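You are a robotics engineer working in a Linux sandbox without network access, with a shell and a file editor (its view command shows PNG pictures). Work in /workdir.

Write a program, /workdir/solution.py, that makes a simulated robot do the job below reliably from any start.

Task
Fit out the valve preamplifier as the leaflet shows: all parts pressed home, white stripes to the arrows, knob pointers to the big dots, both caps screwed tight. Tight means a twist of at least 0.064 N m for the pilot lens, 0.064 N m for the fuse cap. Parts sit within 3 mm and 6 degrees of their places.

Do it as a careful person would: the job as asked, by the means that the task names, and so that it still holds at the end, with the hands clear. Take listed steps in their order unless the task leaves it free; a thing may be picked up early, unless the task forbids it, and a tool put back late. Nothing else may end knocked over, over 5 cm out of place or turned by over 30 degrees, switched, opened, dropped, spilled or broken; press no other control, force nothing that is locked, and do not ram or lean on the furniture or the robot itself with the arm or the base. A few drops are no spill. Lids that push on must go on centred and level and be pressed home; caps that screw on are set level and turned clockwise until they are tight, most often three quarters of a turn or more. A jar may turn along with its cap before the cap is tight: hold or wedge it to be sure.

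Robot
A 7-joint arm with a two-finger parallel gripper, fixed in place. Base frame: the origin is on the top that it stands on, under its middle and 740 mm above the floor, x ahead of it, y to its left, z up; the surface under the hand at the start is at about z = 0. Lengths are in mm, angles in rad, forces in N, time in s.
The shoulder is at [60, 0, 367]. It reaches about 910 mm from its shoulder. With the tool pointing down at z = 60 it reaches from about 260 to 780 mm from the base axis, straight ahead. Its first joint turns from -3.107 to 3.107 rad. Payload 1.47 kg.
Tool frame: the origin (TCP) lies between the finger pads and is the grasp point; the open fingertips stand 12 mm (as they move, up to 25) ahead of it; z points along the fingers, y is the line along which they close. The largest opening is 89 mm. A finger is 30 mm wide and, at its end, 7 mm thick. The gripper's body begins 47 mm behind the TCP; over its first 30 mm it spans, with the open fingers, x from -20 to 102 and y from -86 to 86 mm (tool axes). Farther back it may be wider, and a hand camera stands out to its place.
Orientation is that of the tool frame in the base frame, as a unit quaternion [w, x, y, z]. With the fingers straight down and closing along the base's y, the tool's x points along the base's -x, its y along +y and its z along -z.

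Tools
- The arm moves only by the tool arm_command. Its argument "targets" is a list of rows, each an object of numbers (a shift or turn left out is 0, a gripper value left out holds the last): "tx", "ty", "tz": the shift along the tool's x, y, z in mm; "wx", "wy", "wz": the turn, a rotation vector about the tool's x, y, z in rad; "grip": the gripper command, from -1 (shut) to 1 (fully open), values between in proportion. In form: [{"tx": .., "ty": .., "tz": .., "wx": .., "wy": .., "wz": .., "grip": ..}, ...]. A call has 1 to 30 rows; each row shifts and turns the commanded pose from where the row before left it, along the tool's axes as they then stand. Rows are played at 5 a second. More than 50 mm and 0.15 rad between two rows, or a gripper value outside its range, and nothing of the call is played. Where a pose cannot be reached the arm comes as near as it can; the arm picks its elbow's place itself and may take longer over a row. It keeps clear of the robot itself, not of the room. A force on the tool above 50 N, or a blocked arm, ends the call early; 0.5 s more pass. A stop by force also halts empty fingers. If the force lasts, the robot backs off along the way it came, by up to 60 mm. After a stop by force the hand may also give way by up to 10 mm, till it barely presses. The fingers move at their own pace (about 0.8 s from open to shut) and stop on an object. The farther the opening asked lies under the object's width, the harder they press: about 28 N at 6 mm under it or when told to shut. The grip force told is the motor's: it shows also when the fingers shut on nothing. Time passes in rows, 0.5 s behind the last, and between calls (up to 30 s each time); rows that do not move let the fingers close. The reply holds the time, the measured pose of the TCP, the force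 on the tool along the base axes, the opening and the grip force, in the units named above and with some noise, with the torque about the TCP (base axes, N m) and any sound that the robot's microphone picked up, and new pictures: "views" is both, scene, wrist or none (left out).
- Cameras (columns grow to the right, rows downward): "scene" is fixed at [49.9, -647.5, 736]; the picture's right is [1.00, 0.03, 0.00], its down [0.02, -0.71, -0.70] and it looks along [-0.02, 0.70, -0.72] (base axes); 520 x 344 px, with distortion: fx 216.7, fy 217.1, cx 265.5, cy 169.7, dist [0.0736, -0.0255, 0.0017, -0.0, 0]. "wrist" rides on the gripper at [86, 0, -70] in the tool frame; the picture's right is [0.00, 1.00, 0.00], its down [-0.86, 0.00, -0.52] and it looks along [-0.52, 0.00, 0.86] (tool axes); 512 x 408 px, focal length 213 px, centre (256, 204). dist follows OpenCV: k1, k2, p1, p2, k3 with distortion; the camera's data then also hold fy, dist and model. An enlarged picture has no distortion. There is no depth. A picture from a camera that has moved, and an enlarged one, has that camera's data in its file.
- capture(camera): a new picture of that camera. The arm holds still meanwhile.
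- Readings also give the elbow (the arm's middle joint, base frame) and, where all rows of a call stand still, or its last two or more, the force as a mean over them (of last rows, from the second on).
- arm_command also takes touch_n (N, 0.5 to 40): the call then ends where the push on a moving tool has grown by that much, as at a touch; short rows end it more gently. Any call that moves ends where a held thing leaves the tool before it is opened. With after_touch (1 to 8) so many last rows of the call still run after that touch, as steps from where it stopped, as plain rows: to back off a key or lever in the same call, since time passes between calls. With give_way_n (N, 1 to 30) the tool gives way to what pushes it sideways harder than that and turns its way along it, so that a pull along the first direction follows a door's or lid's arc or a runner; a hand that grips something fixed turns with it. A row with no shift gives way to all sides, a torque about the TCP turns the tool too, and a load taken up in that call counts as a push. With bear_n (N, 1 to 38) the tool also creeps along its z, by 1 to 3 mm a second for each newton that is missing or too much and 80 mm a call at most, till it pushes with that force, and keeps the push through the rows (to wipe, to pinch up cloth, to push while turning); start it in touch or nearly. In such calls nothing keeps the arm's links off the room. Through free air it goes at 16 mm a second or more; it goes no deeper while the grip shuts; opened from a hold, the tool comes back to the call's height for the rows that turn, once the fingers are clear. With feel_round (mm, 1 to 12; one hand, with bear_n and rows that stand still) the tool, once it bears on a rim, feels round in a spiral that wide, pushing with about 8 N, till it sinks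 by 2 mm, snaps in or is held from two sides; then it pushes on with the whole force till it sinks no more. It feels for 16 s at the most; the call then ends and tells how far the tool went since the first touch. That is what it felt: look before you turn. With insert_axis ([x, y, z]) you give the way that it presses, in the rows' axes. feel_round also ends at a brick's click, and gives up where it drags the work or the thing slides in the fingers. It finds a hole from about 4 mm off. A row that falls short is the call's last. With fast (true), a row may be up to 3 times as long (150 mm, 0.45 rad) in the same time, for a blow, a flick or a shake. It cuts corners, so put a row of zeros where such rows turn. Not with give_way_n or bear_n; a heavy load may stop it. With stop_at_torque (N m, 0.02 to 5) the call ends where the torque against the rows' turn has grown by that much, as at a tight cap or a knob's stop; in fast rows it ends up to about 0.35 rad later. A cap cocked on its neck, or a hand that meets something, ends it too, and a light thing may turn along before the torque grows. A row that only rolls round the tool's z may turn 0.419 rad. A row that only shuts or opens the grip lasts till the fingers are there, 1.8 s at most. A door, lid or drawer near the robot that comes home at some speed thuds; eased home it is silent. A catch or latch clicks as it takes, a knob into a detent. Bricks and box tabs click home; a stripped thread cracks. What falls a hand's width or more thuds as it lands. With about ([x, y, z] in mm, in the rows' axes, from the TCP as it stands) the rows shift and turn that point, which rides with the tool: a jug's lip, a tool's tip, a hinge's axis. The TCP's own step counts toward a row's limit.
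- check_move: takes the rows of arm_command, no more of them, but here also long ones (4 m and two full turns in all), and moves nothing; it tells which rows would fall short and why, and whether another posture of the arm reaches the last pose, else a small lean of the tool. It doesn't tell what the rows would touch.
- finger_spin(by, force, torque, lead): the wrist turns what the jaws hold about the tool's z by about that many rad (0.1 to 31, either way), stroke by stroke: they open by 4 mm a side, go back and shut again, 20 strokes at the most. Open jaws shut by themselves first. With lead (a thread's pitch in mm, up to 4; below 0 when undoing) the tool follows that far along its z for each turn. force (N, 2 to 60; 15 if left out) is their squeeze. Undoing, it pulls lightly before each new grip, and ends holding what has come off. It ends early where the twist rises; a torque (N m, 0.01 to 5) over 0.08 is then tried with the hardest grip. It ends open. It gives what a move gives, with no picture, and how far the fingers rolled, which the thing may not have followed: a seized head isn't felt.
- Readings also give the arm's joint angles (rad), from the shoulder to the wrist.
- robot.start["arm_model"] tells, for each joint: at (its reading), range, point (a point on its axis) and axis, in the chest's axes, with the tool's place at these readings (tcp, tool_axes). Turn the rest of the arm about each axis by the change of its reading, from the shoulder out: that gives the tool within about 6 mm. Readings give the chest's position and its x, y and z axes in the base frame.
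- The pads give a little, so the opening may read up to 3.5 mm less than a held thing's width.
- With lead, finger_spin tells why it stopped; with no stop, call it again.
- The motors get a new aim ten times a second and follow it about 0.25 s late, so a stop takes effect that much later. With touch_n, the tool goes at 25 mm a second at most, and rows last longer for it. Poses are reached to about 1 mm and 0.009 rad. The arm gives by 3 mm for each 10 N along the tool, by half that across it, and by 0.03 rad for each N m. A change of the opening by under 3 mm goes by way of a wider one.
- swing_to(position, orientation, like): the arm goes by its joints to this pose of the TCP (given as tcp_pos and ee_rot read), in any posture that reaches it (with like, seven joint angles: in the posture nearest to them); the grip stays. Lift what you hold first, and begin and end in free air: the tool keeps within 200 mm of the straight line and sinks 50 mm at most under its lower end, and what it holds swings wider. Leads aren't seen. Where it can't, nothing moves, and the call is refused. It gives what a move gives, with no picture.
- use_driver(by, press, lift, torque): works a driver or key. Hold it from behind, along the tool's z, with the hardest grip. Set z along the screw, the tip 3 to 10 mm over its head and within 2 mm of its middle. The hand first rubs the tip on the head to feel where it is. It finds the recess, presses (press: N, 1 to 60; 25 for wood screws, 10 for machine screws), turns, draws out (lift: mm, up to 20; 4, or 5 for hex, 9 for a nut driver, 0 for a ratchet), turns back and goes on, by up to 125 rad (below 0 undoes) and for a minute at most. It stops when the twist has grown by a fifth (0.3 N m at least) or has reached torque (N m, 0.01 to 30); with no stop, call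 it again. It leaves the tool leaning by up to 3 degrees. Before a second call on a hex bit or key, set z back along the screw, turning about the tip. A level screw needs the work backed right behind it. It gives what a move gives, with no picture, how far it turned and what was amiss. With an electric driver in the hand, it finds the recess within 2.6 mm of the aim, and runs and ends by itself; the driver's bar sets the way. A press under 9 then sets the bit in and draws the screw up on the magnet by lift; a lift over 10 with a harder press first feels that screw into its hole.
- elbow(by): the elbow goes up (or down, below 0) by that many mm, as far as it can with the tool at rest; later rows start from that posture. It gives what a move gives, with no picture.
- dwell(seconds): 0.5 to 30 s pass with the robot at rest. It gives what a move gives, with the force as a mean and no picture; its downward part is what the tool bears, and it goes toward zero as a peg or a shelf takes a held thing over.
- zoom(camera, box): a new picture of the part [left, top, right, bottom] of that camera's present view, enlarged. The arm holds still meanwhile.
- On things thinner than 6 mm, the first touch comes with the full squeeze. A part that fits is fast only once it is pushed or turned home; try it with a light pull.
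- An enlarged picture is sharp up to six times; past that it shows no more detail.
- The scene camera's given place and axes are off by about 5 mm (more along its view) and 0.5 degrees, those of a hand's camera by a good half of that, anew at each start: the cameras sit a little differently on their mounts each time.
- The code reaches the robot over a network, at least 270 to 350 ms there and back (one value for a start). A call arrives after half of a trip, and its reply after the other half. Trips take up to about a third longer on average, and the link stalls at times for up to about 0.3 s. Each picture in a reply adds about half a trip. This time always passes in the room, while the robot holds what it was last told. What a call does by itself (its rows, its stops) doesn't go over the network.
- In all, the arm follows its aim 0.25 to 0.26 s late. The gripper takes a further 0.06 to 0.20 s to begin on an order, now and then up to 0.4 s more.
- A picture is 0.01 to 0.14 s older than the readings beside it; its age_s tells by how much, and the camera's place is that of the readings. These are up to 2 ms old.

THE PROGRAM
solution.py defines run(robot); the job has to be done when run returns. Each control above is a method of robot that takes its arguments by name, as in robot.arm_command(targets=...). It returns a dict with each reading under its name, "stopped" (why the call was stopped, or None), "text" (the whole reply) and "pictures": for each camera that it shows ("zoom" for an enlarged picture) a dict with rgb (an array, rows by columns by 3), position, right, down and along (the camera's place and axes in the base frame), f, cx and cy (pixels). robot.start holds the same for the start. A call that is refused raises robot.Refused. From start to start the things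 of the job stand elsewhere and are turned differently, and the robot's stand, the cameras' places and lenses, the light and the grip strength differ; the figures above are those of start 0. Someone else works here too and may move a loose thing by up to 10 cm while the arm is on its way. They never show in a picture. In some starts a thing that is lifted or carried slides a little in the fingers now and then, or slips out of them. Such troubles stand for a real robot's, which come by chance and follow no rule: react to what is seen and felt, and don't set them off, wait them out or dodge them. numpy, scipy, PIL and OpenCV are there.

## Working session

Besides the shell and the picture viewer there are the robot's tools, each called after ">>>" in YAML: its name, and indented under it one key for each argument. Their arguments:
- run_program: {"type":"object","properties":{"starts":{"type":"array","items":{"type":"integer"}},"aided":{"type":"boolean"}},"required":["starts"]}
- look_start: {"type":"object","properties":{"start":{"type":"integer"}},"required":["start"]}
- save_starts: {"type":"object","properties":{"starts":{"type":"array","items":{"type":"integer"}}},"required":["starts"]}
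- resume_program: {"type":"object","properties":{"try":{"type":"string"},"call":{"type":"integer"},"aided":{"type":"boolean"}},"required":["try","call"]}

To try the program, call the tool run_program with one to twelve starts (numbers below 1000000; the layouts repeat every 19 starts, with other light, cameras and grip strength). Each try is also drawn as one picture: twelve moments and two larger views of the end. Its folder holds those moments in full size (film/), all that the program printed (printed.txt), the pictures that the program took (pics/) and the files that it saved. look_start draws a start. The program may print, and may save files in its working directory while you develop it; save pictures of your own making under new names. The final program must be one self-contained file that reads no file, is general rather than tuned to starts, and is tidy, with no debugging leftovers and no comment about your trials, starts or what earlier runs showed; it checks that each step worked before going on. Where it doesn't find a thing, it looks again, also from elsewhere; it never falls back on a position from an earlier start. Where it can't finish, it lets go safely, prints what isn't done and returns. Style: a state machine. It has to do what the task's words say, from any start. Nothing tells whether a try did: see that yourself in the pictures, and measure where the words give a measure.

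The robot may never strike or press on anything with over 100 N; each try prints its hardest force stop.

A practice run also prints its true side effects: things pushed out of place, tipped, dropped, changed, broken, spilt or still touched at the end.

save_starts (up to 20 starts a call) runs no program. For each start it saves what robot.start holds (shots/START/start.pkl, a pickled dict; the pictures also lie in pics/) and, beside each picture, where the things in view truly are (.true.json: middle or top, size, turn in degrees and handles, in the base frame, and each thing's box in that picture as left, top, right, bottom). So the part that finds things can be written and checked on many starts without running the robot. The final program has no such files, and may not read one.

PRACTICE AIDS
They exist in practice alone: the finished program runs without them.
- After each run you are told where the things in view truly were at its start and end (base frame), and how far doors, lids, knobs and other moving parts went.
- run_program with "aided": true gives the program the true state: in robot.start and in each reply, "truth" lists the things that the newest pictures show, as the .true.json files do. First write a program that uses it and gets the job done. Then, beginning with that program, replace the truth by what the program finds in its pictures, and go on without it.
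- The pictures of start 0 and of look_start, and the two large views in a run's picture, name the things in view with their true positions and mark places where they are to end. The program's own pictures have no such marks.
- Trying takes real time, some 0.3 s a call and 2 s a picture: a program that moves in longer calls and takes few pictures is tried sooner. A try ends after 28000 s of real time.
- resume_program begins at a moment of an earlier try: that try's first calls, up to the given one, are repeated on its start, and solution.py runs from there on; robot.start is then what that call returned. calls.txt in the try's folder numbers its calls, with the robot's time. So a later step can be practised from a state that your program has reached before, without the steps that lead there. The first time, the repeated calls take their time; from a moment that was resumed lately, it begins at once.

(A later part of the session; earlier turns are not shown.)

```bash
cd /workdir; cat src/00_head.py src/10_arm.py src/15_solids.py
```

```text
"""Fits out the valve preamplifier in the order of its leaflet.

Lengths are in mm, angles in rad, forces in N; places are in the base frame
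unless a name says otherwise.
"""
from collections import Counter
from copy import copy
from dataclasses import dataclass, replace
from enum import Enum, auto
from functools import cached_property, lru_cache
from itertools import islice, product

import cv2
import numpy as np
from scipy import ndimage
from scipy.spatial.transform import Rotation

cv2.setNumThreads(1)

# ------------------------------------------------------------------ geometry

X, Y, Z = np.eye(3)
DEG = np.pi / 180
SIDES = np.arange(36) * 10 * DEG


def vec(*values):
    return np.array(values, float)


def norm(v):
    return np.linalg.norm(v, axis=-1)


def unit(v):
    return v / np.maximum(norm(v), 1e-9)[..., None]


def dot(a, b):
    return np.sum(a * b, -1)


def square_to(way, v):
    """What is left of v without its part along this unit vector."""
    return v - way * dot(v, way)[..., None]


def wrap(angle):
    return (angle + np.pi) % (2 * np.pi) - np.pi


def turn(rotvec):
    return Rotation.from_rotvec(np.reshape(rotvec, (-1, 3))).as_matrix().reshape(np.shape(rotvec) + (3,))


def rotvec_of(matrix):
    return Rotation.from_matrix(matrix).as_rotvec()


def heading_of(v):
    return np.arctan2(v[..., 1], v[..., 0])


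def level(heading):
    """The level unit vector with this heading."""
    return np.stack([np.cos(heading), np.sin(heading), 0 * heading], -1)


def angle_between(a, b):
    return np.arccos(np.clip(dot(unit(a), unit(b)), -1, 1))


def axes_from(z, x):
    """Axes whose z is given and whose x is as near as can be to the one given."""
    z = unit(z)
    x = square_to(z, x)
    x = unit(x if norm(x) > 1e-6 else np.cross(z, Y if abs(z[1]) < 0.9 else X))
    return np.column_stack([x, np.cross(z, x), z])


class Pose:
    """A place p and axes R."""

    def __init__(self, p=(0, 0, 0), R=None):
        self.p = np.array(p, float)
        self.R = np.eye(3) if R is None else np.array(R, float)

    def __matmul__(self, other):
        return Pose(self.p + self.R @ other.p, self.R @ other.R)

    def inverse(self):
        return Pose(-self.R.T @ self.p, self.R.T)

    def out(self, points):
        return np.asarray(points) @ self.R.T + self.p

    def into(self, points):
        return (np.asarray(points) - self.p) @ self.R

    def shifted(self, by):
        return Pose(self.p + by, self.R)

    def nudged(self, step):
        """Shifted by step[:3] and turned in place by the rotation vector step[3:]."""
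        return Pose(self.p + step[:3], turn(step[3:]) @ self.R)

    def blend(self, other, share):
        return self.nudged(share * np.r_[other.p - self.p, rotvec_of(other.R @ self.R.T)])

    def gap(self, other):
        return norm(other.p - self.p), norm(rotvec_of(other.R @ self.R.T))


def upright(p, heading=0.0):
    return Pose(p, turn(Z * heading))


def alike(a, b):
    return norm(a.p - b.p) < 40 and np.sum(a.R * b.R) > 2.95


def unlike(choices, poses_of):
    """These choices without those whose poses are nearly those of an earlier one."""
    kept = []
    for choice in choices:
        poses = poses_of(choice)
        if not any(all(map(alike, poses, earlier)) for earlier in kept):
            kept.append(poses)
            yield choice


# ----------------------------------------------------------------------- arm

SHOULDER = vec(60, 0, 367)
UPPER_ARM, FOREARM, WRIST_OFFSET, FLANGE = 297.7, 351.2, 76.0, 247.0
SHUT, FULL_OPENING = 1.0, 88.8
LENS_PLACE = vec(86, 0, -70)
LENS_AXES = np.array([[0, 1, 0], [-0.8564, 0, -0.5164], [-0.5164, 0, 0.8564]]).T
STRAIGHT_DOWN = np.diag([-1.0, 1, -1])


def bearing(p):
    return heading_of(p - SHOULDER)


def stretch(p):
    return norm((p - SHOULDER)[..., :2])


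def wrist_axes(side, roll, lean):
    """Tool axes from a bearing, and a roll and a lean counted from it. At roll 0 the camera looks outward."""
    return turn(np.multiply.outer(side, Z)) @ turn(lean) @ turn(np.multiply.outer(roll, Z)) @ STRAIGHT_DOWN


def wrist_parts(p, R):
    """The roll and the lean of these tool axes at this place."""
    axes = turn(np.multiply.outer(-bearing(p), Z)) @ R
    lean = unit(np.cross(-Z, axes[..., 2])) * angle_between(-Z, axes[..., 2])[..., None]
    return heading_of(-(turn(-lean) @ axes)[..., 0]) % (2 * np.pi), lean


def links(p, R):
    """Roughly how the arm stands for these poses of the tool: where its wrist is, the way of its forearm,
    the way from the wrist to the tool's axis, and how far the wrist bends away from its dead point."""
    tool = R[..., 2]
    flange = p - FLANGE * tool - SHOULDER
    offset = outward = unit(square_to(tool, level(heading_of(flange))))
    for _ in range(3):
        wrist = flange - WRIST_OFFSET * offset
        span = norm(wrist) + 1e-6
        drop = np.arccos(np.clip((span ** 2 + FOREARM ** 2 - UPPER_ARM ** 2) / (2 * span * FOREARM), -1, 1))
        pitch = np.arcsin(wrist[..., 2] / span) - drop - 12.7 * DEG
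        forearm = np.cos(pitch)[..., None] * level(heading_of(wrist)) + np.sin(pitch)[..., None] * Z
        bend = dot(forearm, outward)
        offset = unit(square_to(tool, forearm) + outward * np.maximum(0.5 - bend, 0)[..., None])
    return SHOULDER + wrist, forearm, offset, bend


def joint_room(p, R):
    """The room left to stretch the arm and to fold it, from its base, and to roll, lean and bend its wrist; 1 is ample."""
    tool, back = R[..., 2], -R[..., 0]
    wrist, _, offset, bend = links(p, R)
    roll, lean = wrist_parts(p, R)
    roll = roll + wrap(np.arctan2(dot(np.cross(back, offset), tool), dot(back, offset)) - roll)
    span, folded = norm(wrist - SHOULDER), 135 + 500 * np.clip(0.1 - bend, 0, 0.32)
    return np.stack([(UPPER_ARM + FOREARM - 3 - span) / 50, (span - folded) / 50, (stretch(p - FLANGE * tool) - 170) / 50,
                     (np.pi - np.abs(roll - np.pi) - 0.35) / 0.6, (1.25 - norm(lean)) / 0.9, np.maximum(bend + 0.6, 0.3)])


def strain(p, R):
    """How awkward these poses are for the arm: from 0, to infinite where it cannot take them."""
    room = joint_room(p, R)
    return np.where(room.min(0) > 0, np.sum((1 - np.minimum(room, 1)) ** 2, 0), np.inf)


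def arc(start, goal):
    """Poses along a swing round the base on which the wrist keeps off its end stop."""
    def spread(pose):
        roll, lean = wrist_parts(pose.p, pose.R)
        return np.r_[stretch(pose.p), bearing(pose.p), pose.p[2], roll, lean]

    first, last = spread(start), spread(goal)
    change = np.abs(last - first)
    way = np.hypot(norm(change[[0, 2]]), change[1] * max(first[0], last[0]))
    count = int(max(way / 46, (abs(last[1] + last[3] - first[1] - first[3]) + norm(change[4:])) / 0.14)) + 1
    return [Pose(SHOULDER * vec(1, 1, 0) + radius * level(side) + z * Z, wrist_axes(side, roll, lean))
            for radius, side, z, roll, *lean in np.linspace(first, last, count + 1)[1:]]


class Arm:
    """Moves the tool. Every move is counted from the measured pose, so that errors do not add up."""

    def __init__(self, robot):
        self.robot = robot
        self.reply = robot.start
        self.news = ""

    @property
    def pose(self):
        w, x, y, z = self.reply["ee_rot"]
        return Pose(self.reply["tcp_pos"], Rotation.from_quat([x, y, z, w]).as_matrix())

    @property
    def force(self):
        return np.array(self.reply["ft_force"], float)

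    @property
    def width(self):
        return float(self.reply["width"])

    def call(self, control, **arguments):
        """Works one of the robot's controls; tells whether nothing hindered it."""
        self.reply = getattr(self.robot, control)(**arguments)
        self.news += self.reply["text"]
        return not self.hindrance

    @property
    def hindrance(self):
        return self.reply["stopped"] or next((words for words in ("out of reach", "leant on something") if words in self.reply["text"]), None)

    def rows(self, poses, step=48.0, roll=0.148):
        """The rows that lead in straight legs through these poses."""
        rows, at = [], self.pose
        for goal in poses:
            shift, angle = at.gap(goal)
            count = max(int(np.ceil(max(shift / step, angle / roll))), 1)
            for here in [at.blend(goal, (k + 1) / count) for k in range(count)]:
                move = at.inverse() @ here
                rows.append(dict(zip(("tx", "ty", "tz", "wx", "wy", "wz"), map(float, np.r_[move.p, rotvec_of(move.R)]))))
                at = here
        return rows

    def follow(self, poses, step=48.0, opening=None, **options):
        """Goes through these poses; tells whether nothing stopped it."""
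        rows = self.rows(poses, step)
        if opening is not None:
            rows[0].update(self.grip_row(opening))
        return all(self.call("arm_command", targets=rows[first:first + 30], **options) for first in range(0, len(rows), 30))

    def shift(self, by, step=48.0, **options):
        return self.follow([self.pose.shifted(by)], step, **options)

    def close_in(self, goal, way, stations, step=8.0, **options):
        """Nears a pose from along this way, halting at these distances to put its course right."""
        return all(self.follow([goal.shifted(way * distance)], step, **options) for distance in stations)

    def trim(self, goal, **options):
        """Takes out what the joints' friction has left of a miss across the upright."""
        for _ in range(5):
            print("", (self.pose.p - goal.p)[:2].round(1), end="")  # DEBUG
            if norm((self.pose.p - goal.p)[:2]) > 0.4 and not self.follow([self.pose.blend(goal, 0.7)], **options):
                return False
        return True

    def ease_off(self):
        """Takes back the push that the arm's springiness holds."""
        if norm(self.force) > 3:
            self.shift(self.force * vec(0.15, 0.15, 0.25))

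    @staticmethod
    def grip_row(opening):
        return {"grip": float(np.clip(2 * opening / FULL_OPENING - 1, -1, 1))}

    def grip(self, opening):
        self.call("arm_command", targets=[self.grip_row(opening)])

    def can_follow(self, opening, *legs):
        """Asks the robot whether, with this opening, it can go through these lists of poses one after the other."""
        some = [leg[k] for leg in legs for k in np.unique(np.linspace(len(leg) - 1, 0, 28 // len(legs)).round().astype(int))]
        rows = [{**row, **self.grip_row(opening)} for row in self.rows(some, 4000.0, 3.2)]
        try:
            return "every row is in reach" in self.robot.check_move(targets=rows)["text"]
        except self.robot.Refused:
            return len(legs) > 1 and self.can_follow(opening, *legs[:-1])


# -------------------------------------------------------------------- solids

class Box:
    def __init__(self, low, high, pose=Pose()):
        self.half = np.abs(np.subtract(high, low)) / 2
        self.pose = pose @ Pose(np.add(low, high) / 2)
        self.bound = norm(self.half)

    def distance(self, points):
        over = np.abs(self.pose.into(points)) - self.half
        return norm(np.maximum(over, 0)) + np.minimum(over.max(-1), 0)

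    def entry(self, eye, rays):
        """How many times its length each ray from the eye goes before it enters; infinite where it misses."""
        start, ways = local_rays(self.pose, eye, rays)
        return first_inside([((-half - at) / way, (half - at) / way) for half, at, way in zip(self.half, start, ways)])

    def skin(self, spacing):
        """Points all over its faces."""
        lines = [np.linspace(-h, h, int(np.ceil(2 * h / spacing)) + 1) for h in self.half]
        grid = np.stack(np.meshgrid(*lines), -1).reshape(-1, 3)
        return self.pose.out(grid[np.any(np.abs(grid) > self.half - 1e-6, -1)])


class Cylinder:
    def __init__(self, radius, low, high, pose=Pose()):
        self.radius, self.half = radius, (high - low) / 2
        self.pose = pose @ Pose(Z * (low + high) / 2)
        self.bound = np.hypot(radius, self.half)

    def distance(self, points):
        local = self.pose.into(points)
        out, up = np.hypot(local[..., 0], local[..., 1]) - self.radius, np.abs(local[..., 2]) - self.half
        return np.hypot(np.maximum(out, 0), np.maximum(up, 0)) + np.minimum(np.maximum(out, up), 0)

    def entry(self, eye, rays):
        (x, y, z), (dx, dy, dz) = local_rays(self.pose, eye, rays)
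        flat = dx * dx + dy * dy
        nearest = -(x * dx + y * dy) / flat
        half = np.sqrt(np.maximum(nearest ** 2 - (x * x + y * y - (self.radius - 0.3) ** 2) / flat, 0))
        return first_inside([(nearest - half, nearest + half), ((-self.half - z) / dz, (self.half - z) / dz)])

    def skin(self, spacing):
        around = level(np.linspace(0, 2 * np.pi, int(2 * np.pi * self.radius / spacing) + 4, endpoint=False))
        heights = np.linspace(-self.half, self.half, int(2 * self.half / spacing) + 2)
        return self.pose.out((self.radius * around + heights[:, None, None] * Z).reshape(-1, 3))


def local_rays(pose, eye, rays):
    return np.moveaxis(pose.into(eye), -1, 0), np.moveaxis(rays @ pose.R, -1, 0) + 1e-9


def first_inside(spans):
    first = np.max([np.minimum(*span) for span in spans], 0)
    return np.where((first > 0) & (first < np.min([np.maximum(*span) for span in spans], 0)), first, np.inf)


def first_entry(eye, rays, solids):
    return np.min([solid.entry(eye, rays) for solid in solids] + [np.full(rays.shape[:-1], np.inf)], 0)


def hidden(points, eye, solids):
    return first_entry(eye, points - eye, solids) < 0.996


def fingertip(opening):
    """How far the fingertips stand ahead of the TCP."""
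    return np.sqrt(55 ** 2 - (opening / 2 - 9) ** 2) - 29.9


def finger_solids(opening):
    tip, gap = fingertip(opening), opening / 2
    pieces = [(16, 0, 7, 0, 39), (8, 7, 14, 8, 45), (14, 0, 18, 39, 56), (12, 0, 32, 52, 70), (7, 15, 48, 61, 92)]
    return [Box((-wide, side * (gap + inner), tip - back), (wide, side * (gap + outer), tip - front))
            for wide, inner, outer, front, back in pieces for side in (-1, 1)]


PALM = Box((-26, -50, -80), (26, 50, -44))
CAMERA_BODY = Box((-15, -15, -15), (15, 15, 15), Pose((90, 0, -78), LENS_AXES))
HAND_BODY = [PALM, CAMERA_BODY, Box((-36, -53, -150), (36, 53, -80)), Box((-59, -20, -120), (-33, 20, -75)),
             Box((34, -8, -126), (80, 8, -84)), Cylinder(58, -300, -150)]


@lru_cache(None)
def hand_points(*openings):
    """Points all over the hand, with the fingers at each of these openings."""
    fingers = [solid.skin(8 if k < 4 else 15) for opening in openings for k, solid in enumerate(finger_solids(opening))]
    return np.concatenate(fingers + [solid.skin(15 if solid.bound < 70 else 26) for solid in HAND_BODY])


def arm_room(p, R, solids):
    """How far the wrist, and the forearm that joins it from one side, surely stay from these solids and the bench."""
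    wrist, forearm, offset, _ = links(p, R)
    aside = np.cross(R[..., 2], offset)
    spine = np.stack([wrist - back * forearm + out * aside for back, out in ((0, 0), (0, 60), (70, 50), (140, 25), (210, 0))])
    room = spine[..., 2].copy()
    for solid in solids:
        near = norm(spine - solid.pose.p) < solid.bound + 90
        room[near] = np.minimum(room[near], solid.distance(spine[near]))
    return room.min(0) - 55


class Relief:
    """How high things stand on a square of the bench, with several margins round them and up to headroom above."""

    def __init__(self, solids, middle, half, cell, margins, headroom=np.inf):
        self.corner, self.cell, self.margins = np.float32([middle[0] - half, middle[1] - half]), cell, margins
        self.count, self.tall = int(2 * half / cell), [solid for solid in solids if solid.pose.p[2] + solid.bound > 75]
        heights = np.zeros((self.count, self.count), np.float32)
        for skin in sorted((solid.skin(999 if isinstance(solid, Box) else 8) for solid in solids), key=lambda skin: skin[:, 2].max()):
            corners = np.round(16 * ((skin[:, :2] - self.corner) / cell - 0.5)).astype(np.int32)
            cv2.fillConvexPoly(heights, cv2.convexHull(corners), float(skin[:, 2].max()), shift=4)
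        discs = [cv2.getStructuringElement(cv2.MORPH_ELLIPSE, (2 * int(margin / cell) + 1,) * 2) for margin in margins]
        self.layers = [(cv2.dilate(heights, disc) + min(margin, headroom)).ravel() for disc, margin in zip(discs, margins)]

    def cells(self, x, y):
        column, row = (np.clip((along - corner) / self.cell, 0, self.count - 1).astype(np.int32) for along, corner in zip((x, y), self.corner))
        return row * self.count + column

    def height(self, points):
        return self.layers[0][self.cells(points[..., 0], points[..., 1])]

    def clearance(self, points, p, R):
        """For each pose, the widest margin that the arm and all these points of the tool keep; 0 where they keep none."""
        found = np.zeros(len(p))
        for some in np.array_split(np.arange(len(p)), len(p) // 200 + 1):
            x, y, z = (np.float32(R[some]) @ np.float32(points.T) + np.float32(p[some, :, None])).transpose(1, 0, 2)
            cells = self.cells(x, y)
            for layer, margin in zip(self.layers, self.margins):
                found[some[np.all(z > layer[cells], 1)]] = margin
        free = found > 0
        found[free] = np.minimum(found[free], np.r_[0, self.margins][np.searchsorted(self.margins, arm_room(p[free], R[free], self.tall))])
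        return found
```

```bash
cd /workdir; cat src/20_vision.py src/25_fixtures.py
```

```text
# ------------------------------------------------------------------ pictures

# Each paint's tint and its spread: red and blue against green, and brightness, all as logarithms.
PAINTS = {
    "black": ((0.08, -0.04, -1.3), (0.14, 0.15, 0.75)), "smoke": ((0.09, 0.08, -0.2), (0.08, 0.09, 0.7)),
    "gloss": ((0.12, 0.06, -0.1), (0.11, 0.12, 1.0)), "steel": ((0.02, 0.16, 0.7), (0.12, 0.12, 0.6)),
    "red": ((1.15, -0.15, -0.7), (0.45, 0.22, 1.0)), "pink": ((0.6, 0.06, 0.2), (0.55, 0.16, 0.8)),
    "brown": ((0.47, -0.29, -0.65), (0.16, 0.17, 0.6)), "brass": ((0.16, -0.68, -0.9), (0.12, 0.27, 0.7)),
    "green": ((-0.52, -0.33, -0.3), (0.24, 0.2, 1.0)), "blue": ((-0.27, 0.55, -0.2), (0.22, 0.2, 1.0)),
    "cream": ((0.04, 0.04, 0.6), (0.13, 0.16, 0.5)), "mirror": ((0.05, -0.08, -0.4), (0.2, 0.2, 0.9)),
    "ebony": ((0.14, -0.06, -1.0), (0.18, 0.2, 0.9)), "wood": ((0.25, -0.3, 0.6), (0.2, 0.22, 0.6)),
    "glass": ((0.2, -0.15, -0.1), (0.3, 0.3, 1.0)),
}
MIRRORS = ("mirror", "glass")


class Lens:
    """How the wrist camera really sits on its mount, and the tint that it gives the bench."""

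    def __init__(self):
        self.error = np.zeros(6)
        self.bench_tint = vec(-0.05, -0.25)

    def pose(self, step=0.0):
        error = self.error + step
        return Pose(error[:3], turn(error[3:]))


def pick(image, pixels):
    """The image's values at these pixel places."""
    flat = np.clip(pixels.reshape(-1, 2), -9, 30000).astype(np.float32)
    count = len(flat)
    flat = np.concatenate([flat, np.zeros((1024 - count % 1024, 2), np.float32)]).reshape(-1, 1024, 2)
    values = cv2.remap(image, flat, None, cv2.INTER_LINEAR, borderMode=cv2.BORDER_REPLICATE)
    return values.reshape((-1,) + image.shape[2:])[:count].reshape(pixels.shape[:-1] + image.shape[2:])


def blurred(image, sigma):
    return cv2.GaussianBlur(image, (0, 0), sigma)


class Picture:
    """One picture of the wrist camera."""

    def __init__(self, data, lens, opening):
        self.rgb = np.ascontiguousarray(data["rgb"])
        self.lens = lens
        axes = np.column_stack([data["right"], data["down"], data["along"]])
        self.told = Pose(data["position"], Rotation.from_matrix(axes).as_matrix())
        self.f = float(data["f"])
        self.middle = vec(data["cx"], data["cy"]) - 0.5
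        self.size = vec(*self.rgb.shape[1::-1])
        self.opening = opening

    def reduced(self, point, scale):
        """A copy with at most so many pixels to the mm at this point."""
        share, copied = min(scale / self.scale(point), 1.0), copy(self)
        copied.rgb = cv2.resize(self.rgb, None, fx=share, fy=share, interpolation=cv2.INTER_AREA)
        copied.f, copied.middle, copied.size = self.f * share, (self.middle + 0.5) * share - 0.5, vec(*copied.rgb.shape[1::-1])
        return copied

    @property
    def camera(self):
        return self.told @ self.lens.pose()

    @property
    def matrix(self):
        """Takes a way from the camera to its pixel, in homogeneous form."""
        return np.array([[self.f, 0, self.middle[0]], [0, self.f, self.middle[1]], [0, 0, 1]]) @ self.camera.R.T

    def flatten(self, local):
        return self.f * local[..., :2] / np.maximum(local[..., 2:], 1e-3) + self.middle

    def project(self, points):
        return self.flatten(self.camera.into(points))

    def normals(self, points, tangents):
        """Where these edge points show, and the edges' normals in the picture."""
        pixels = self.project(points)
        along = unit(self.project(points + 0.05 * tangents) - pixels)
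        return pixels, along[..., ::-1] * vec(1, -1)

    def scale(self, points):
        """Pixels to the mm at these points."""
        return self.f / np.maximum(self.camera.into(points)[..., 2], 1.0)

    def inside(self, pixels, margin=1.0):
        return np.all((pixels >= margin) & (pixels <= self.size - 1 - margin), -1)

    def free(self):
        """1 where the hand leaves the view free, 0 where it does not and along the border."""
        mask = np.zeros(self.rgb.shape[:2], np.float32)
        mask[2:-2, 2:-2] = 1
        camera = Pose(LENS_PLACE, LENS_AXES) @ self.lens.pose()
        for solid in finger_solids(self.opening) + [PALM]:
            corners = camera.into(solid.skin(999))
            corners = np.clip(self.flatten(corners[corners[:, 2] > 5]), -9999, 9999)
            cv2.fillConvexPoly(mask, cv2.convexHull(np.round(corners).astype(np.int32)), 0)
        return mask

    def tones(self, blur=0.8):
        """The picture on a scale on which a step counts alike in light and in shade."""
        return blurred(np.log(self.rgb.astype(np.float32) + 12), blur)

    def edges(self, spread):
        """Sharp edges as vectors of twice their normal's angle, spread over so many pixels."""
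        tones = self.tones()
        tones -= blurred(tones, 4)
        dx, dy = (cv2.Sobel(tones, cv2.CV_32F, *order, scale=1 / 8) for order in ((1, 0), (0, 1)))
        thin = cv2.Canny((1000 * dx).astype(np.int16), (1000 * dy).astype(np.int16), 8, 14, L2gradient=True) > 0
        xx, xy, yy = (cv2.transform(product, np.ones((1, 3))) for product in (dx * dx, dx * dy, dy * dy))
        weight = thin * self.free() / (xx + yy + 0.04 ** 2)
        field = blurred(cv2.merge([(xx - yy) * weight, 2 * xy * weight]), spread) * np.float32(2.5 * spread)
        return field / np.maximum(np.hypot(field[..., :1], field[..., 1:]), 1)

    def tints(self):
        """Red and blue against green, counted from the bench's tint, and brightness against the surroundings."""
        red, green, blue = cv2.split(blurred(np.log(self.rgb.astype(np.float32) + 4), 0.7))
        light = (red + green + blue) / 3
        around = cv2.medianBlur(cv2.resize(40 * light, (64, 51), interpolation=cv2.INTER_AREA).astype(np.uint8), 21)
        around = cv2.resize(around.astype(np.float32) / 40, light.shape[::-1])
        bench_red, bench_blue = self.lens.bench_tint.astype(np.float32)
        return cv2.merge([red - green - bench_red, blue - green - bench_blue, light - around])


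def likeness(tints, paint):
    tint, width = np.float32(PAINTS[paint])
    return np.exp(-0.5 * cv2.transform(((tints - tint) / width) ** 2, np.ones((1, 3))))


def strangeness(tints):
    """Near 1 where a tint is not that of the bench, lit or in shade."""
    red, blue, light = cv2.split(tints)
    off = (red / np.where(red < 0, 0.12, 0.06)) ** 2 + (blue / 0.07) ** 2 + (np.maximum(np.abs(light) - 0.8, 0) / 0.3) ** 2
    return (1 - np.exp(-0.5 * off)).astype(np.float32)


def nearest_edges(tones, pixels, normals, reach):
    """How far along its normal each pixel place is from a strong edge, and that edge's strength."""
    steps = np.arange(-np.ceil(reach) - 1, np.ceil(reach) + 1.01, 0.5)
    along = normals[:, ::-1] * vec(-1, 1)
    line = pixels[:, None] + steps[None, :, None] * normals[:, None]
    profile = sum(pick(tones, line + k * along[:, None]) for k in (-1.5, 0, 1.5)) / 3
    slope = norm(profile[:, 2:] - profile[:, :-2])
    steps = steps[1:-1]
    before, here, after = slope[:, :-2], slope[:, 1:-1], slope[:, 2:]
    peaks = np.where((here >= before) & (here > after), here, 0)
    best = np.argmax(np.sqrt(np.minimum(peaks, 0.25)) * np.exp(-0.5 * (1.5 * steps[1:-1] / reach) ** 2), 1)
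    rows = np.arange(len(pixels))
    a, b, c = before[rows, best], here[rows, best], after[rows, best]
    offsets = steps[1:-1][best] + 0.25 * np.clip((a - c) / np.minimum(a - 2 * b + c, -1e-6), -1, 1)
    return offsets, peaks[rows, best]


def fit(edges_of, pose, pictures, slack, reaches, screens=(), mount_too=False):
    """Lays a model's edges on those in the pictures.

    edges_of(eye) gives points and tangents in the model's frame; slack tells how far each of the six
    parts of the pose may be off; reaches, how many mm to search in each round. It gives the pose and
    the share of the edges that met one in a picture. With mount_too, the camera's mount is fitted too.
    """
    start, lens = pose, pictures[0].lens
    slack = np.r_[slack, (8, 8, 8, 0.01, 0.01, 0.01) if mount_too else np.zeros(6)] + 1e-7
    views = [(picture, picture.tones(), picture.free()) for picture in pictures]
    share = 0.0
    for reach in reaches:
        slopes, misses, weights, widths = [], [], [], []
        for picture, tones, free in views:
            camera = picture.camera
            points, tangents = edges_of(pose.into(camera.p))
            points, tangents = pose.out(points), tangents @ pose.R.T
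            pixels, normals = picture.normals(points, tangents)
            seen = (pick(free, pixels) > 0.99) & ~hidden(points, camera.p, screens)
            if seen.sum() < 6:
                continue
            points, pixels, normals = points[seen], pixels[seen], normals[seen]
            scale = np.median(picture.scale(points))
            width = max(reach * scale, 2.0)
            offsets, strengths = nearest_edges(tones, pixels, normals, width)
            local = camera.into(points)
            pull = np.c_[normals, -np.sum(normals * local[:, :2], 1) / local[:, 2]] * picture.f / local[:, 2:]
            push = pull @ camera.R.T
            slopes.append(np.c_[push, np.cross(points - pose.p, push), -pull, -np.cross(local, pull)])
            misses.append(offsets)
            weights.append(strengths ** 2 / (strengths ** 2 + 0.05 ** 2) / (0.5 + (0.3 * scale) ** 2))
            widths.append(np.c_[np.full(len(offsets), width), strengths])
        if not slopes:
            return pose, 0.0
        slopes, misses, weights, widths = map(np.concatenate, (slopes, misses, weights, widths))
        drift = np.r_[pose.p - start.p, rotvec_of(pose.R @ start.R.T), lens.error if mount_too else np.zeros(6)]
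        step = np.zeros(12)
        for _ in range(5):
            trust = 0.1 * weights / (1 + (3 * (misses - slopes @ step) / widths[:, 0]) ** 2) ** 2
            step = np.linalg.solve(slopes.T @ (trust[:, None] * slopes) + np.diag(slack ** -2.0),
                                   slopes.T @ (trust * misses) - drift / slack ** 2)
        pose = pose.nudged(step[:6])
        lens.error = lens.error + step[6:] * mount_too
        share = np.mean((np.abs(misses - slopes @ step) < widths[:, 0] / 2) & (widths[:, 1] > 0.04))
    return pose, share


# ------------------------------------------------------------------ fixtures

def circle(x, y, z, radius, spacing=3.0):
    """Marks along a level circle. A mark is a point and the tangent there."""
    angles = np.linspace(0, 2 * np.pi, max(int(2 * np.pi * radius / spacing), 10), endpoint=False)
    return np.c_[vec(x, y, z) + radius * level(angles), level(angles + np.pi / 2)]


def polyline(corners, spacing=5.0):
    corners = np.array(corners, float)
    sides = [(np.linspace(a, b, int(norm(b - a) / spacing) + 2)[1:-1], unit(b - a)) for a, b in zip(corners, corners[1:])]
    return np.concatenate([np.c_[points, way + 0 * points] for points, way in sides])


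def rectangle(half_x, half_y, z, spacing=5.0):
    return polyline([(sx * half_x, sy * half_y, z) for sx, sy in ((1, 1), (-1, 1), (-1, -1), (1, -1), (1, 1))], spacing)


def marks_of(marks):
    return lambda eye: (marks[:, :3], marks[:, 3:])


DECK, SOCKET_TOP = 55.0, 69.5
SOCKETS = [(-128, 69), (-60, 69), (8, 69), (-128, 5), (-64, 5), (0, 5), (64, 5), (128, 5)]
SHAFTS = [(-81, -67), (-27, -67), (27, -67), (81, -67)]
LAMP, FUSE_HOLDER = (-135, -67), (135, -67)
CHASSIS_MARKS = np.concatenate(
    [circle(x, y, z, radius) for x, y in SOCKETS for z, radius in ((SOCKET_TOP, 17.4), (SOCKET_TOP, 4.2), (DECK, 24.45))]
    + [circle(x, y, DECK, 13.4) for x, y in SHAFTS])
CHASSIS_OUTLINE = rectangle(165, 100, DECK)

RACK_TOP = 20.0
RACK_HOLES = [(60.0 * i, 68.3 * j) for i in (-1, 0, 1) for j in (-1, 0, 1)]
RACK_MARKS = np.concatenate([circle(x, y, RACK_TOP, 11.2) for x, y in RACK_HOLES] + [rectangle(87, 98, RACK_TOP)])
STAND_TOP = 12.0
STAND_HOLES = [(26, 0, 0), (-26, 0, 0)]
STAND_MARKS = rectangle(50, 18, STAND_TOP, 3.0)

LEAFLET_SLOPE = 60.5 * DEG
LEAFLET_MARKS = polyline([(-211, 113, 202), (-211, 0, 2), (211, 0, 2), (211, 113, 202)], 8.0)
BASE_PLATE = Box((-137, -133, 0), (140, 218, 104))
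ROBOT_SOLIDS = [BASE_PLATE, Cylinder(75, 0, 480), Cylinder(52, 0, 900, Pose((-95, 160, 0)))]


def chassis_solids(pose):
    def post(place, radius, top):
        return Cylinder(radius, DECK, top, pose @ Pose((*place, 0)))

    return ([Box((-165, -100, 0), (165, 100, DECK), pose), Box((62, 36, DECK), (162, 98, 111), pose),
             post(LAMP, 9, 69), post(FUSE_HOLDER, 8, 75)]
            + [post(place, 17.4, SOCKET_TOP) for place in SOCKETS] + [post(place, 3, 70) for place in SHAFTS])


def leaflet_solids(pose):
    """The leaflet, its stand and the wall behind them."""
    cuts, sloping = (-3, 12, 30, 55, 85, 120, 160, 205, 255, 310), pose @ Pose(R=turn(X * LEAFLET_SLOPE))
    return ([Box((-219, low, -8), (219, high, 3), sloping) for low, high in zip(cuts, cuts[1:])]
            + [Box((-213, 60, 0), (213, 200, 100), pose), Box((-213, 115, 0), (213, 200, 200), pose),
               Box((-2000, 195, 0), (2000, 400, 1500), pose)])


class Chart:
    """A square of the bench seen from above, in cells."""

    def __init__(self, middle, half, cell):
        self.cell = cell
        self.corner = vec(middle[0] - half, middle[1] - half, 0)
        line = np.arange(0, 2 * half, cell)
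        self.points = self.corner + np.stack(np.meshgrid(line, line, [0]), -1)[:, :, 0]

    def warp(self, picture, image, z):
        """The image as it falls on the plane at this height."""
        camera = picture.camera
        mapping = picture.matrix @ np.column_stack([X * self.cell, Y * self.cell, self.corner + Z * z - camera.p])
        return cv2.warpPerspective(image, mapping, self.points.shape[:2], flags=cv2.INTER_LINEAR | cv2.WARP_INVERSE_MAP)

    def at(self, layer, points):
        return pick(layer.astype(np.float32, copy=False), (points - self.corner)[..., :2] / self.cell)

    def mean(self, pictures, image_of, z):
        """What the pictures show on the plane at this height; 0 where none shows it."""
        total = count = np.float32(0.01)
        for picture in pictures:
            seen = self.warp(picture, picture.free(), z)
            if seen.any():
                total, count = total + seen * self.warp(picture, image_of(picture), z), count + seen
        return (total - 0.01) / count + np.zeros(self.points.shape[:2], np.float32)

    def edges(self, pictures, z):
        """The edges on the plane at this height, as most of the pictures show them."""
        total, count = np.zeros(self.points.shape[:2], complex), np.full(self.points.shape[:2], 0.7)
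        for picture in pictures:
            seen = self.warp(picture, picture.free(), z) > 0.99
            if not seen.any():
                continue
            points, camera = self.points[seen] + Z * z, picture.camera
            spread = max(0.9 * self.cell * np.median(picture.scale(points)), 1.0)
            found = self.warp(picture, picture.edges(spread), z)[seen] @ np.array([1, 1j])
            normal, local = np.exp(0.5j * np.angle(found)), camera.into(points)
            across = np.c_[normal.real, normal.imag, -(normal.real * local[:, 0] + normal.imag * local[:, 1]) / local[:, 2]]
            total[seen] += np.abs(found) * np.exp(2j * heading_of(across @ camera.R.T))
            count[seen] += 1
        return total / count

    def edge_terms(self, pictures, marks):
        return [(marks[marks[:, 2] == z], self.edges(pictures, z)) for z in np.unique(marks[:, 2])]

    def best_match(self, terms, headings, allowed=1.0):
        """Where marks agree best with their layers, of edges or of plain values: the pose, and a score of up to 1."""
        marks = np.concatenate([some for some, _ in terms])
        half = int(norm(marks[:, :2]).max() / self.cell) + 1
        best = (None, -1.0)
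        for heading in headings:
            score = 0
            for some, layer in terms:
                column, row = np.round(upright(0 * Z, heading).out(some[:, :3])[:, :2] / self.cell).astype(int).T + half
                angles = 2 * (heading_of(some[:, 3:]) + heading)
                channels = [(layer.real, -np.cos(angles)), (layer.imag, -np.sin(angles))] if np.iscomplexobj(layer) else [(layer, 1)]
                for values, weights in channels:
                    stencil = np.zeros((2 * half + 1, 2 * half + 1), np.float32)
                    np.add.at(stencil, (row, column), weights / len(marks))
                    score = score + cv2.filter2D(values.astype(np.float32), -1, stencil, borderType=cv2.BORDER_CONSTANT)
            score = score * allowed
            place = np.unravel_index(np.argmax(score), score.shape)
            best = max(best, (upright(self.points[place], heading), score[place]), key=lambda found: found[1])
        return best


ON_BENCH = vec(15, 15, 0, 0, 0, 0.2)


def showing(pictures, points, share=0.25):
    return [picture for picture in pictures if picture.inside(picture.project(points)).mean() > share]


def settle(marks, pose, pictures, reaches, screens=(), mount_too=False):
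    """Fits the marks of something that stands on the bench."""
    pictures = showing(pictures, pose.out(marks[:, :3]), 0.1)
    return fit(marks_of(marks), pose, pictures, ON_BENCH, reaches, screens, mount_too) if pictures else (pose, 0.0)


@dataclass(eq=False)
class Fixture:
    """The chassis or one of the two wooden blocks: the valve rack and the fuse stand."""
    marks: np.ndarray
    build: callable
    pose: Pose

    @property
    def solids(self):
        return self.build(self.pose)

    def refit(self, pictures, reaches=(3, 1.5, 0.8), screens=()):
        """Tells whether the pictures show it at about its place, and then sets that place right."""
        pose, share = settle(self.marks, self.pose, pictures, reaches, self.solids + list(screens))
        if share > 0.6:
            self.pose = pose
        return share > 0.6


def spot_chassis(pictures, chart):
    """The chassis, to within a few mm, or what is most like it."""
    terms = chart.edge_terms(pictures, np.concatenate([CHASSIS_MARKS, CHASSIS_OUTLINE]))
    return Fixture(CHASSIS_MARKS, chassis_solids, chart.best_match(terms, np.arange(0, 360, 4) * DEG)[0])


def calibrate(chassis, pictures):
    """Fits the chassis and the camera's mount together, from several starts if need be; tells whether that went well."""
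    lens, fits = pictures[0].lens, []
    for error in [lens.error] + [np.r_[6 * level(side), 0, 0, 0] for side in SIDES[::6]]:
        lens.error, pose = error, chassis.pose
        for reaches in ((16, 14, 12), (9, 7, 5), (3, 2, 1, 0.6, 0.6)):
            pose, share = settle(CHASSIS_MARKS, pose, pictures, reaches, chassis_solids(pose), mount_too=True)
        fits.append((share, pose, lens.error))
        if share > 0.85:
            break
    share, chassis.pose, lens.error = max(fits, key=lambda found: found[0])
    print("calibrated", ["%.2f" % found[0] for found in fits], chassis.pose.p.round(1), (lens.error * vec(1, 1, 1, 1e3, 1e3, 1e3)).round(1))  # DEBUG
    return share > 0.5


def measure_bench_tint(pictures, chassis):
    """Sets the bench's tint to the commonest one round the chassis."""
    points = chassis.out(np.concatenate([rectangle(165 + out, 100 + out, 0) for out in (40, 80, 120, 160)])[:, :3])
    tints = np.concatenate([pick(picture.tints(), picture.project(points))[picture.inside(picture.project(points))]
                            for picture in showing(pictures, points, 0.1)])[:, :2]
    tint = np.median(tints, 0)
    for width in (0.2, 0.1, 0.1):
        tint = np.average(tints, 0, np.exp(-0.5 * (norm(tints - tint) / width) ** 2))
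    pictures[0].lens.bench_tint = pictures[0].lens.bench_tint + tint


def find_leaflet(pictures, chart, bare, elsewhere):
    """The leaflet, by its foot: paper behind, the bare bench in front and at both ends."""
    paper = chart.mean(pictures, lambda picture: np.clip((picture.rgb.min(-1) - np.float32(80)) / 60, 0, 1), 0)
    terms = [(polyline([(-205, 12, 0), (205, 12, 0), (150, 70, 0), (-150, 70, 0)]), paper * (1 - bare) * elsewhere),
             (polyline([(-235, 15, 0), (-222, -10, 0), (222, -10, 0), (235, 15, 0)]), bare)]
    pose, score = chart.best_match(terms, np.arange(0, 360, 3) * DEG)
    fits = [settle(LEAFLET_MARKS, pose @ Pose(X * slide), pictures, (12, 6, 2)) for slide in range(-54, 55, 18)]
    return max(fits, key=lambda found: found[1])[0] if score > 0.45 else None


def find_block(marks, pictures, chart, allowed, screens):
    top, (half_x, half_y) = marks[0, 2], marks[:, :2].max(0)
    wood = chart.mean(pictures, lambda picture: likeness(picture.tints(), "wood"), top)
    terms = chart.edge_terms(pictures, marks) + [(rectangle(half_x - 7, half_y - 7, top), wood),
                                                 (rectangle(half_x + 9, half_y + 9, top, 10.0), 1 - wood)]
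    pose, score = chart.best_match(terms, np.arange(0, 180, 4) * DEG, allowed)
    return Fixture(marks, lambda at: [Box((-half_x, -half_y, 0), (half_x, half_y, top), at)],
                   settle(marks, pose, pictures, (6, 4, 2, 1.5), screens)[0]) if score > 0.42 else None
```

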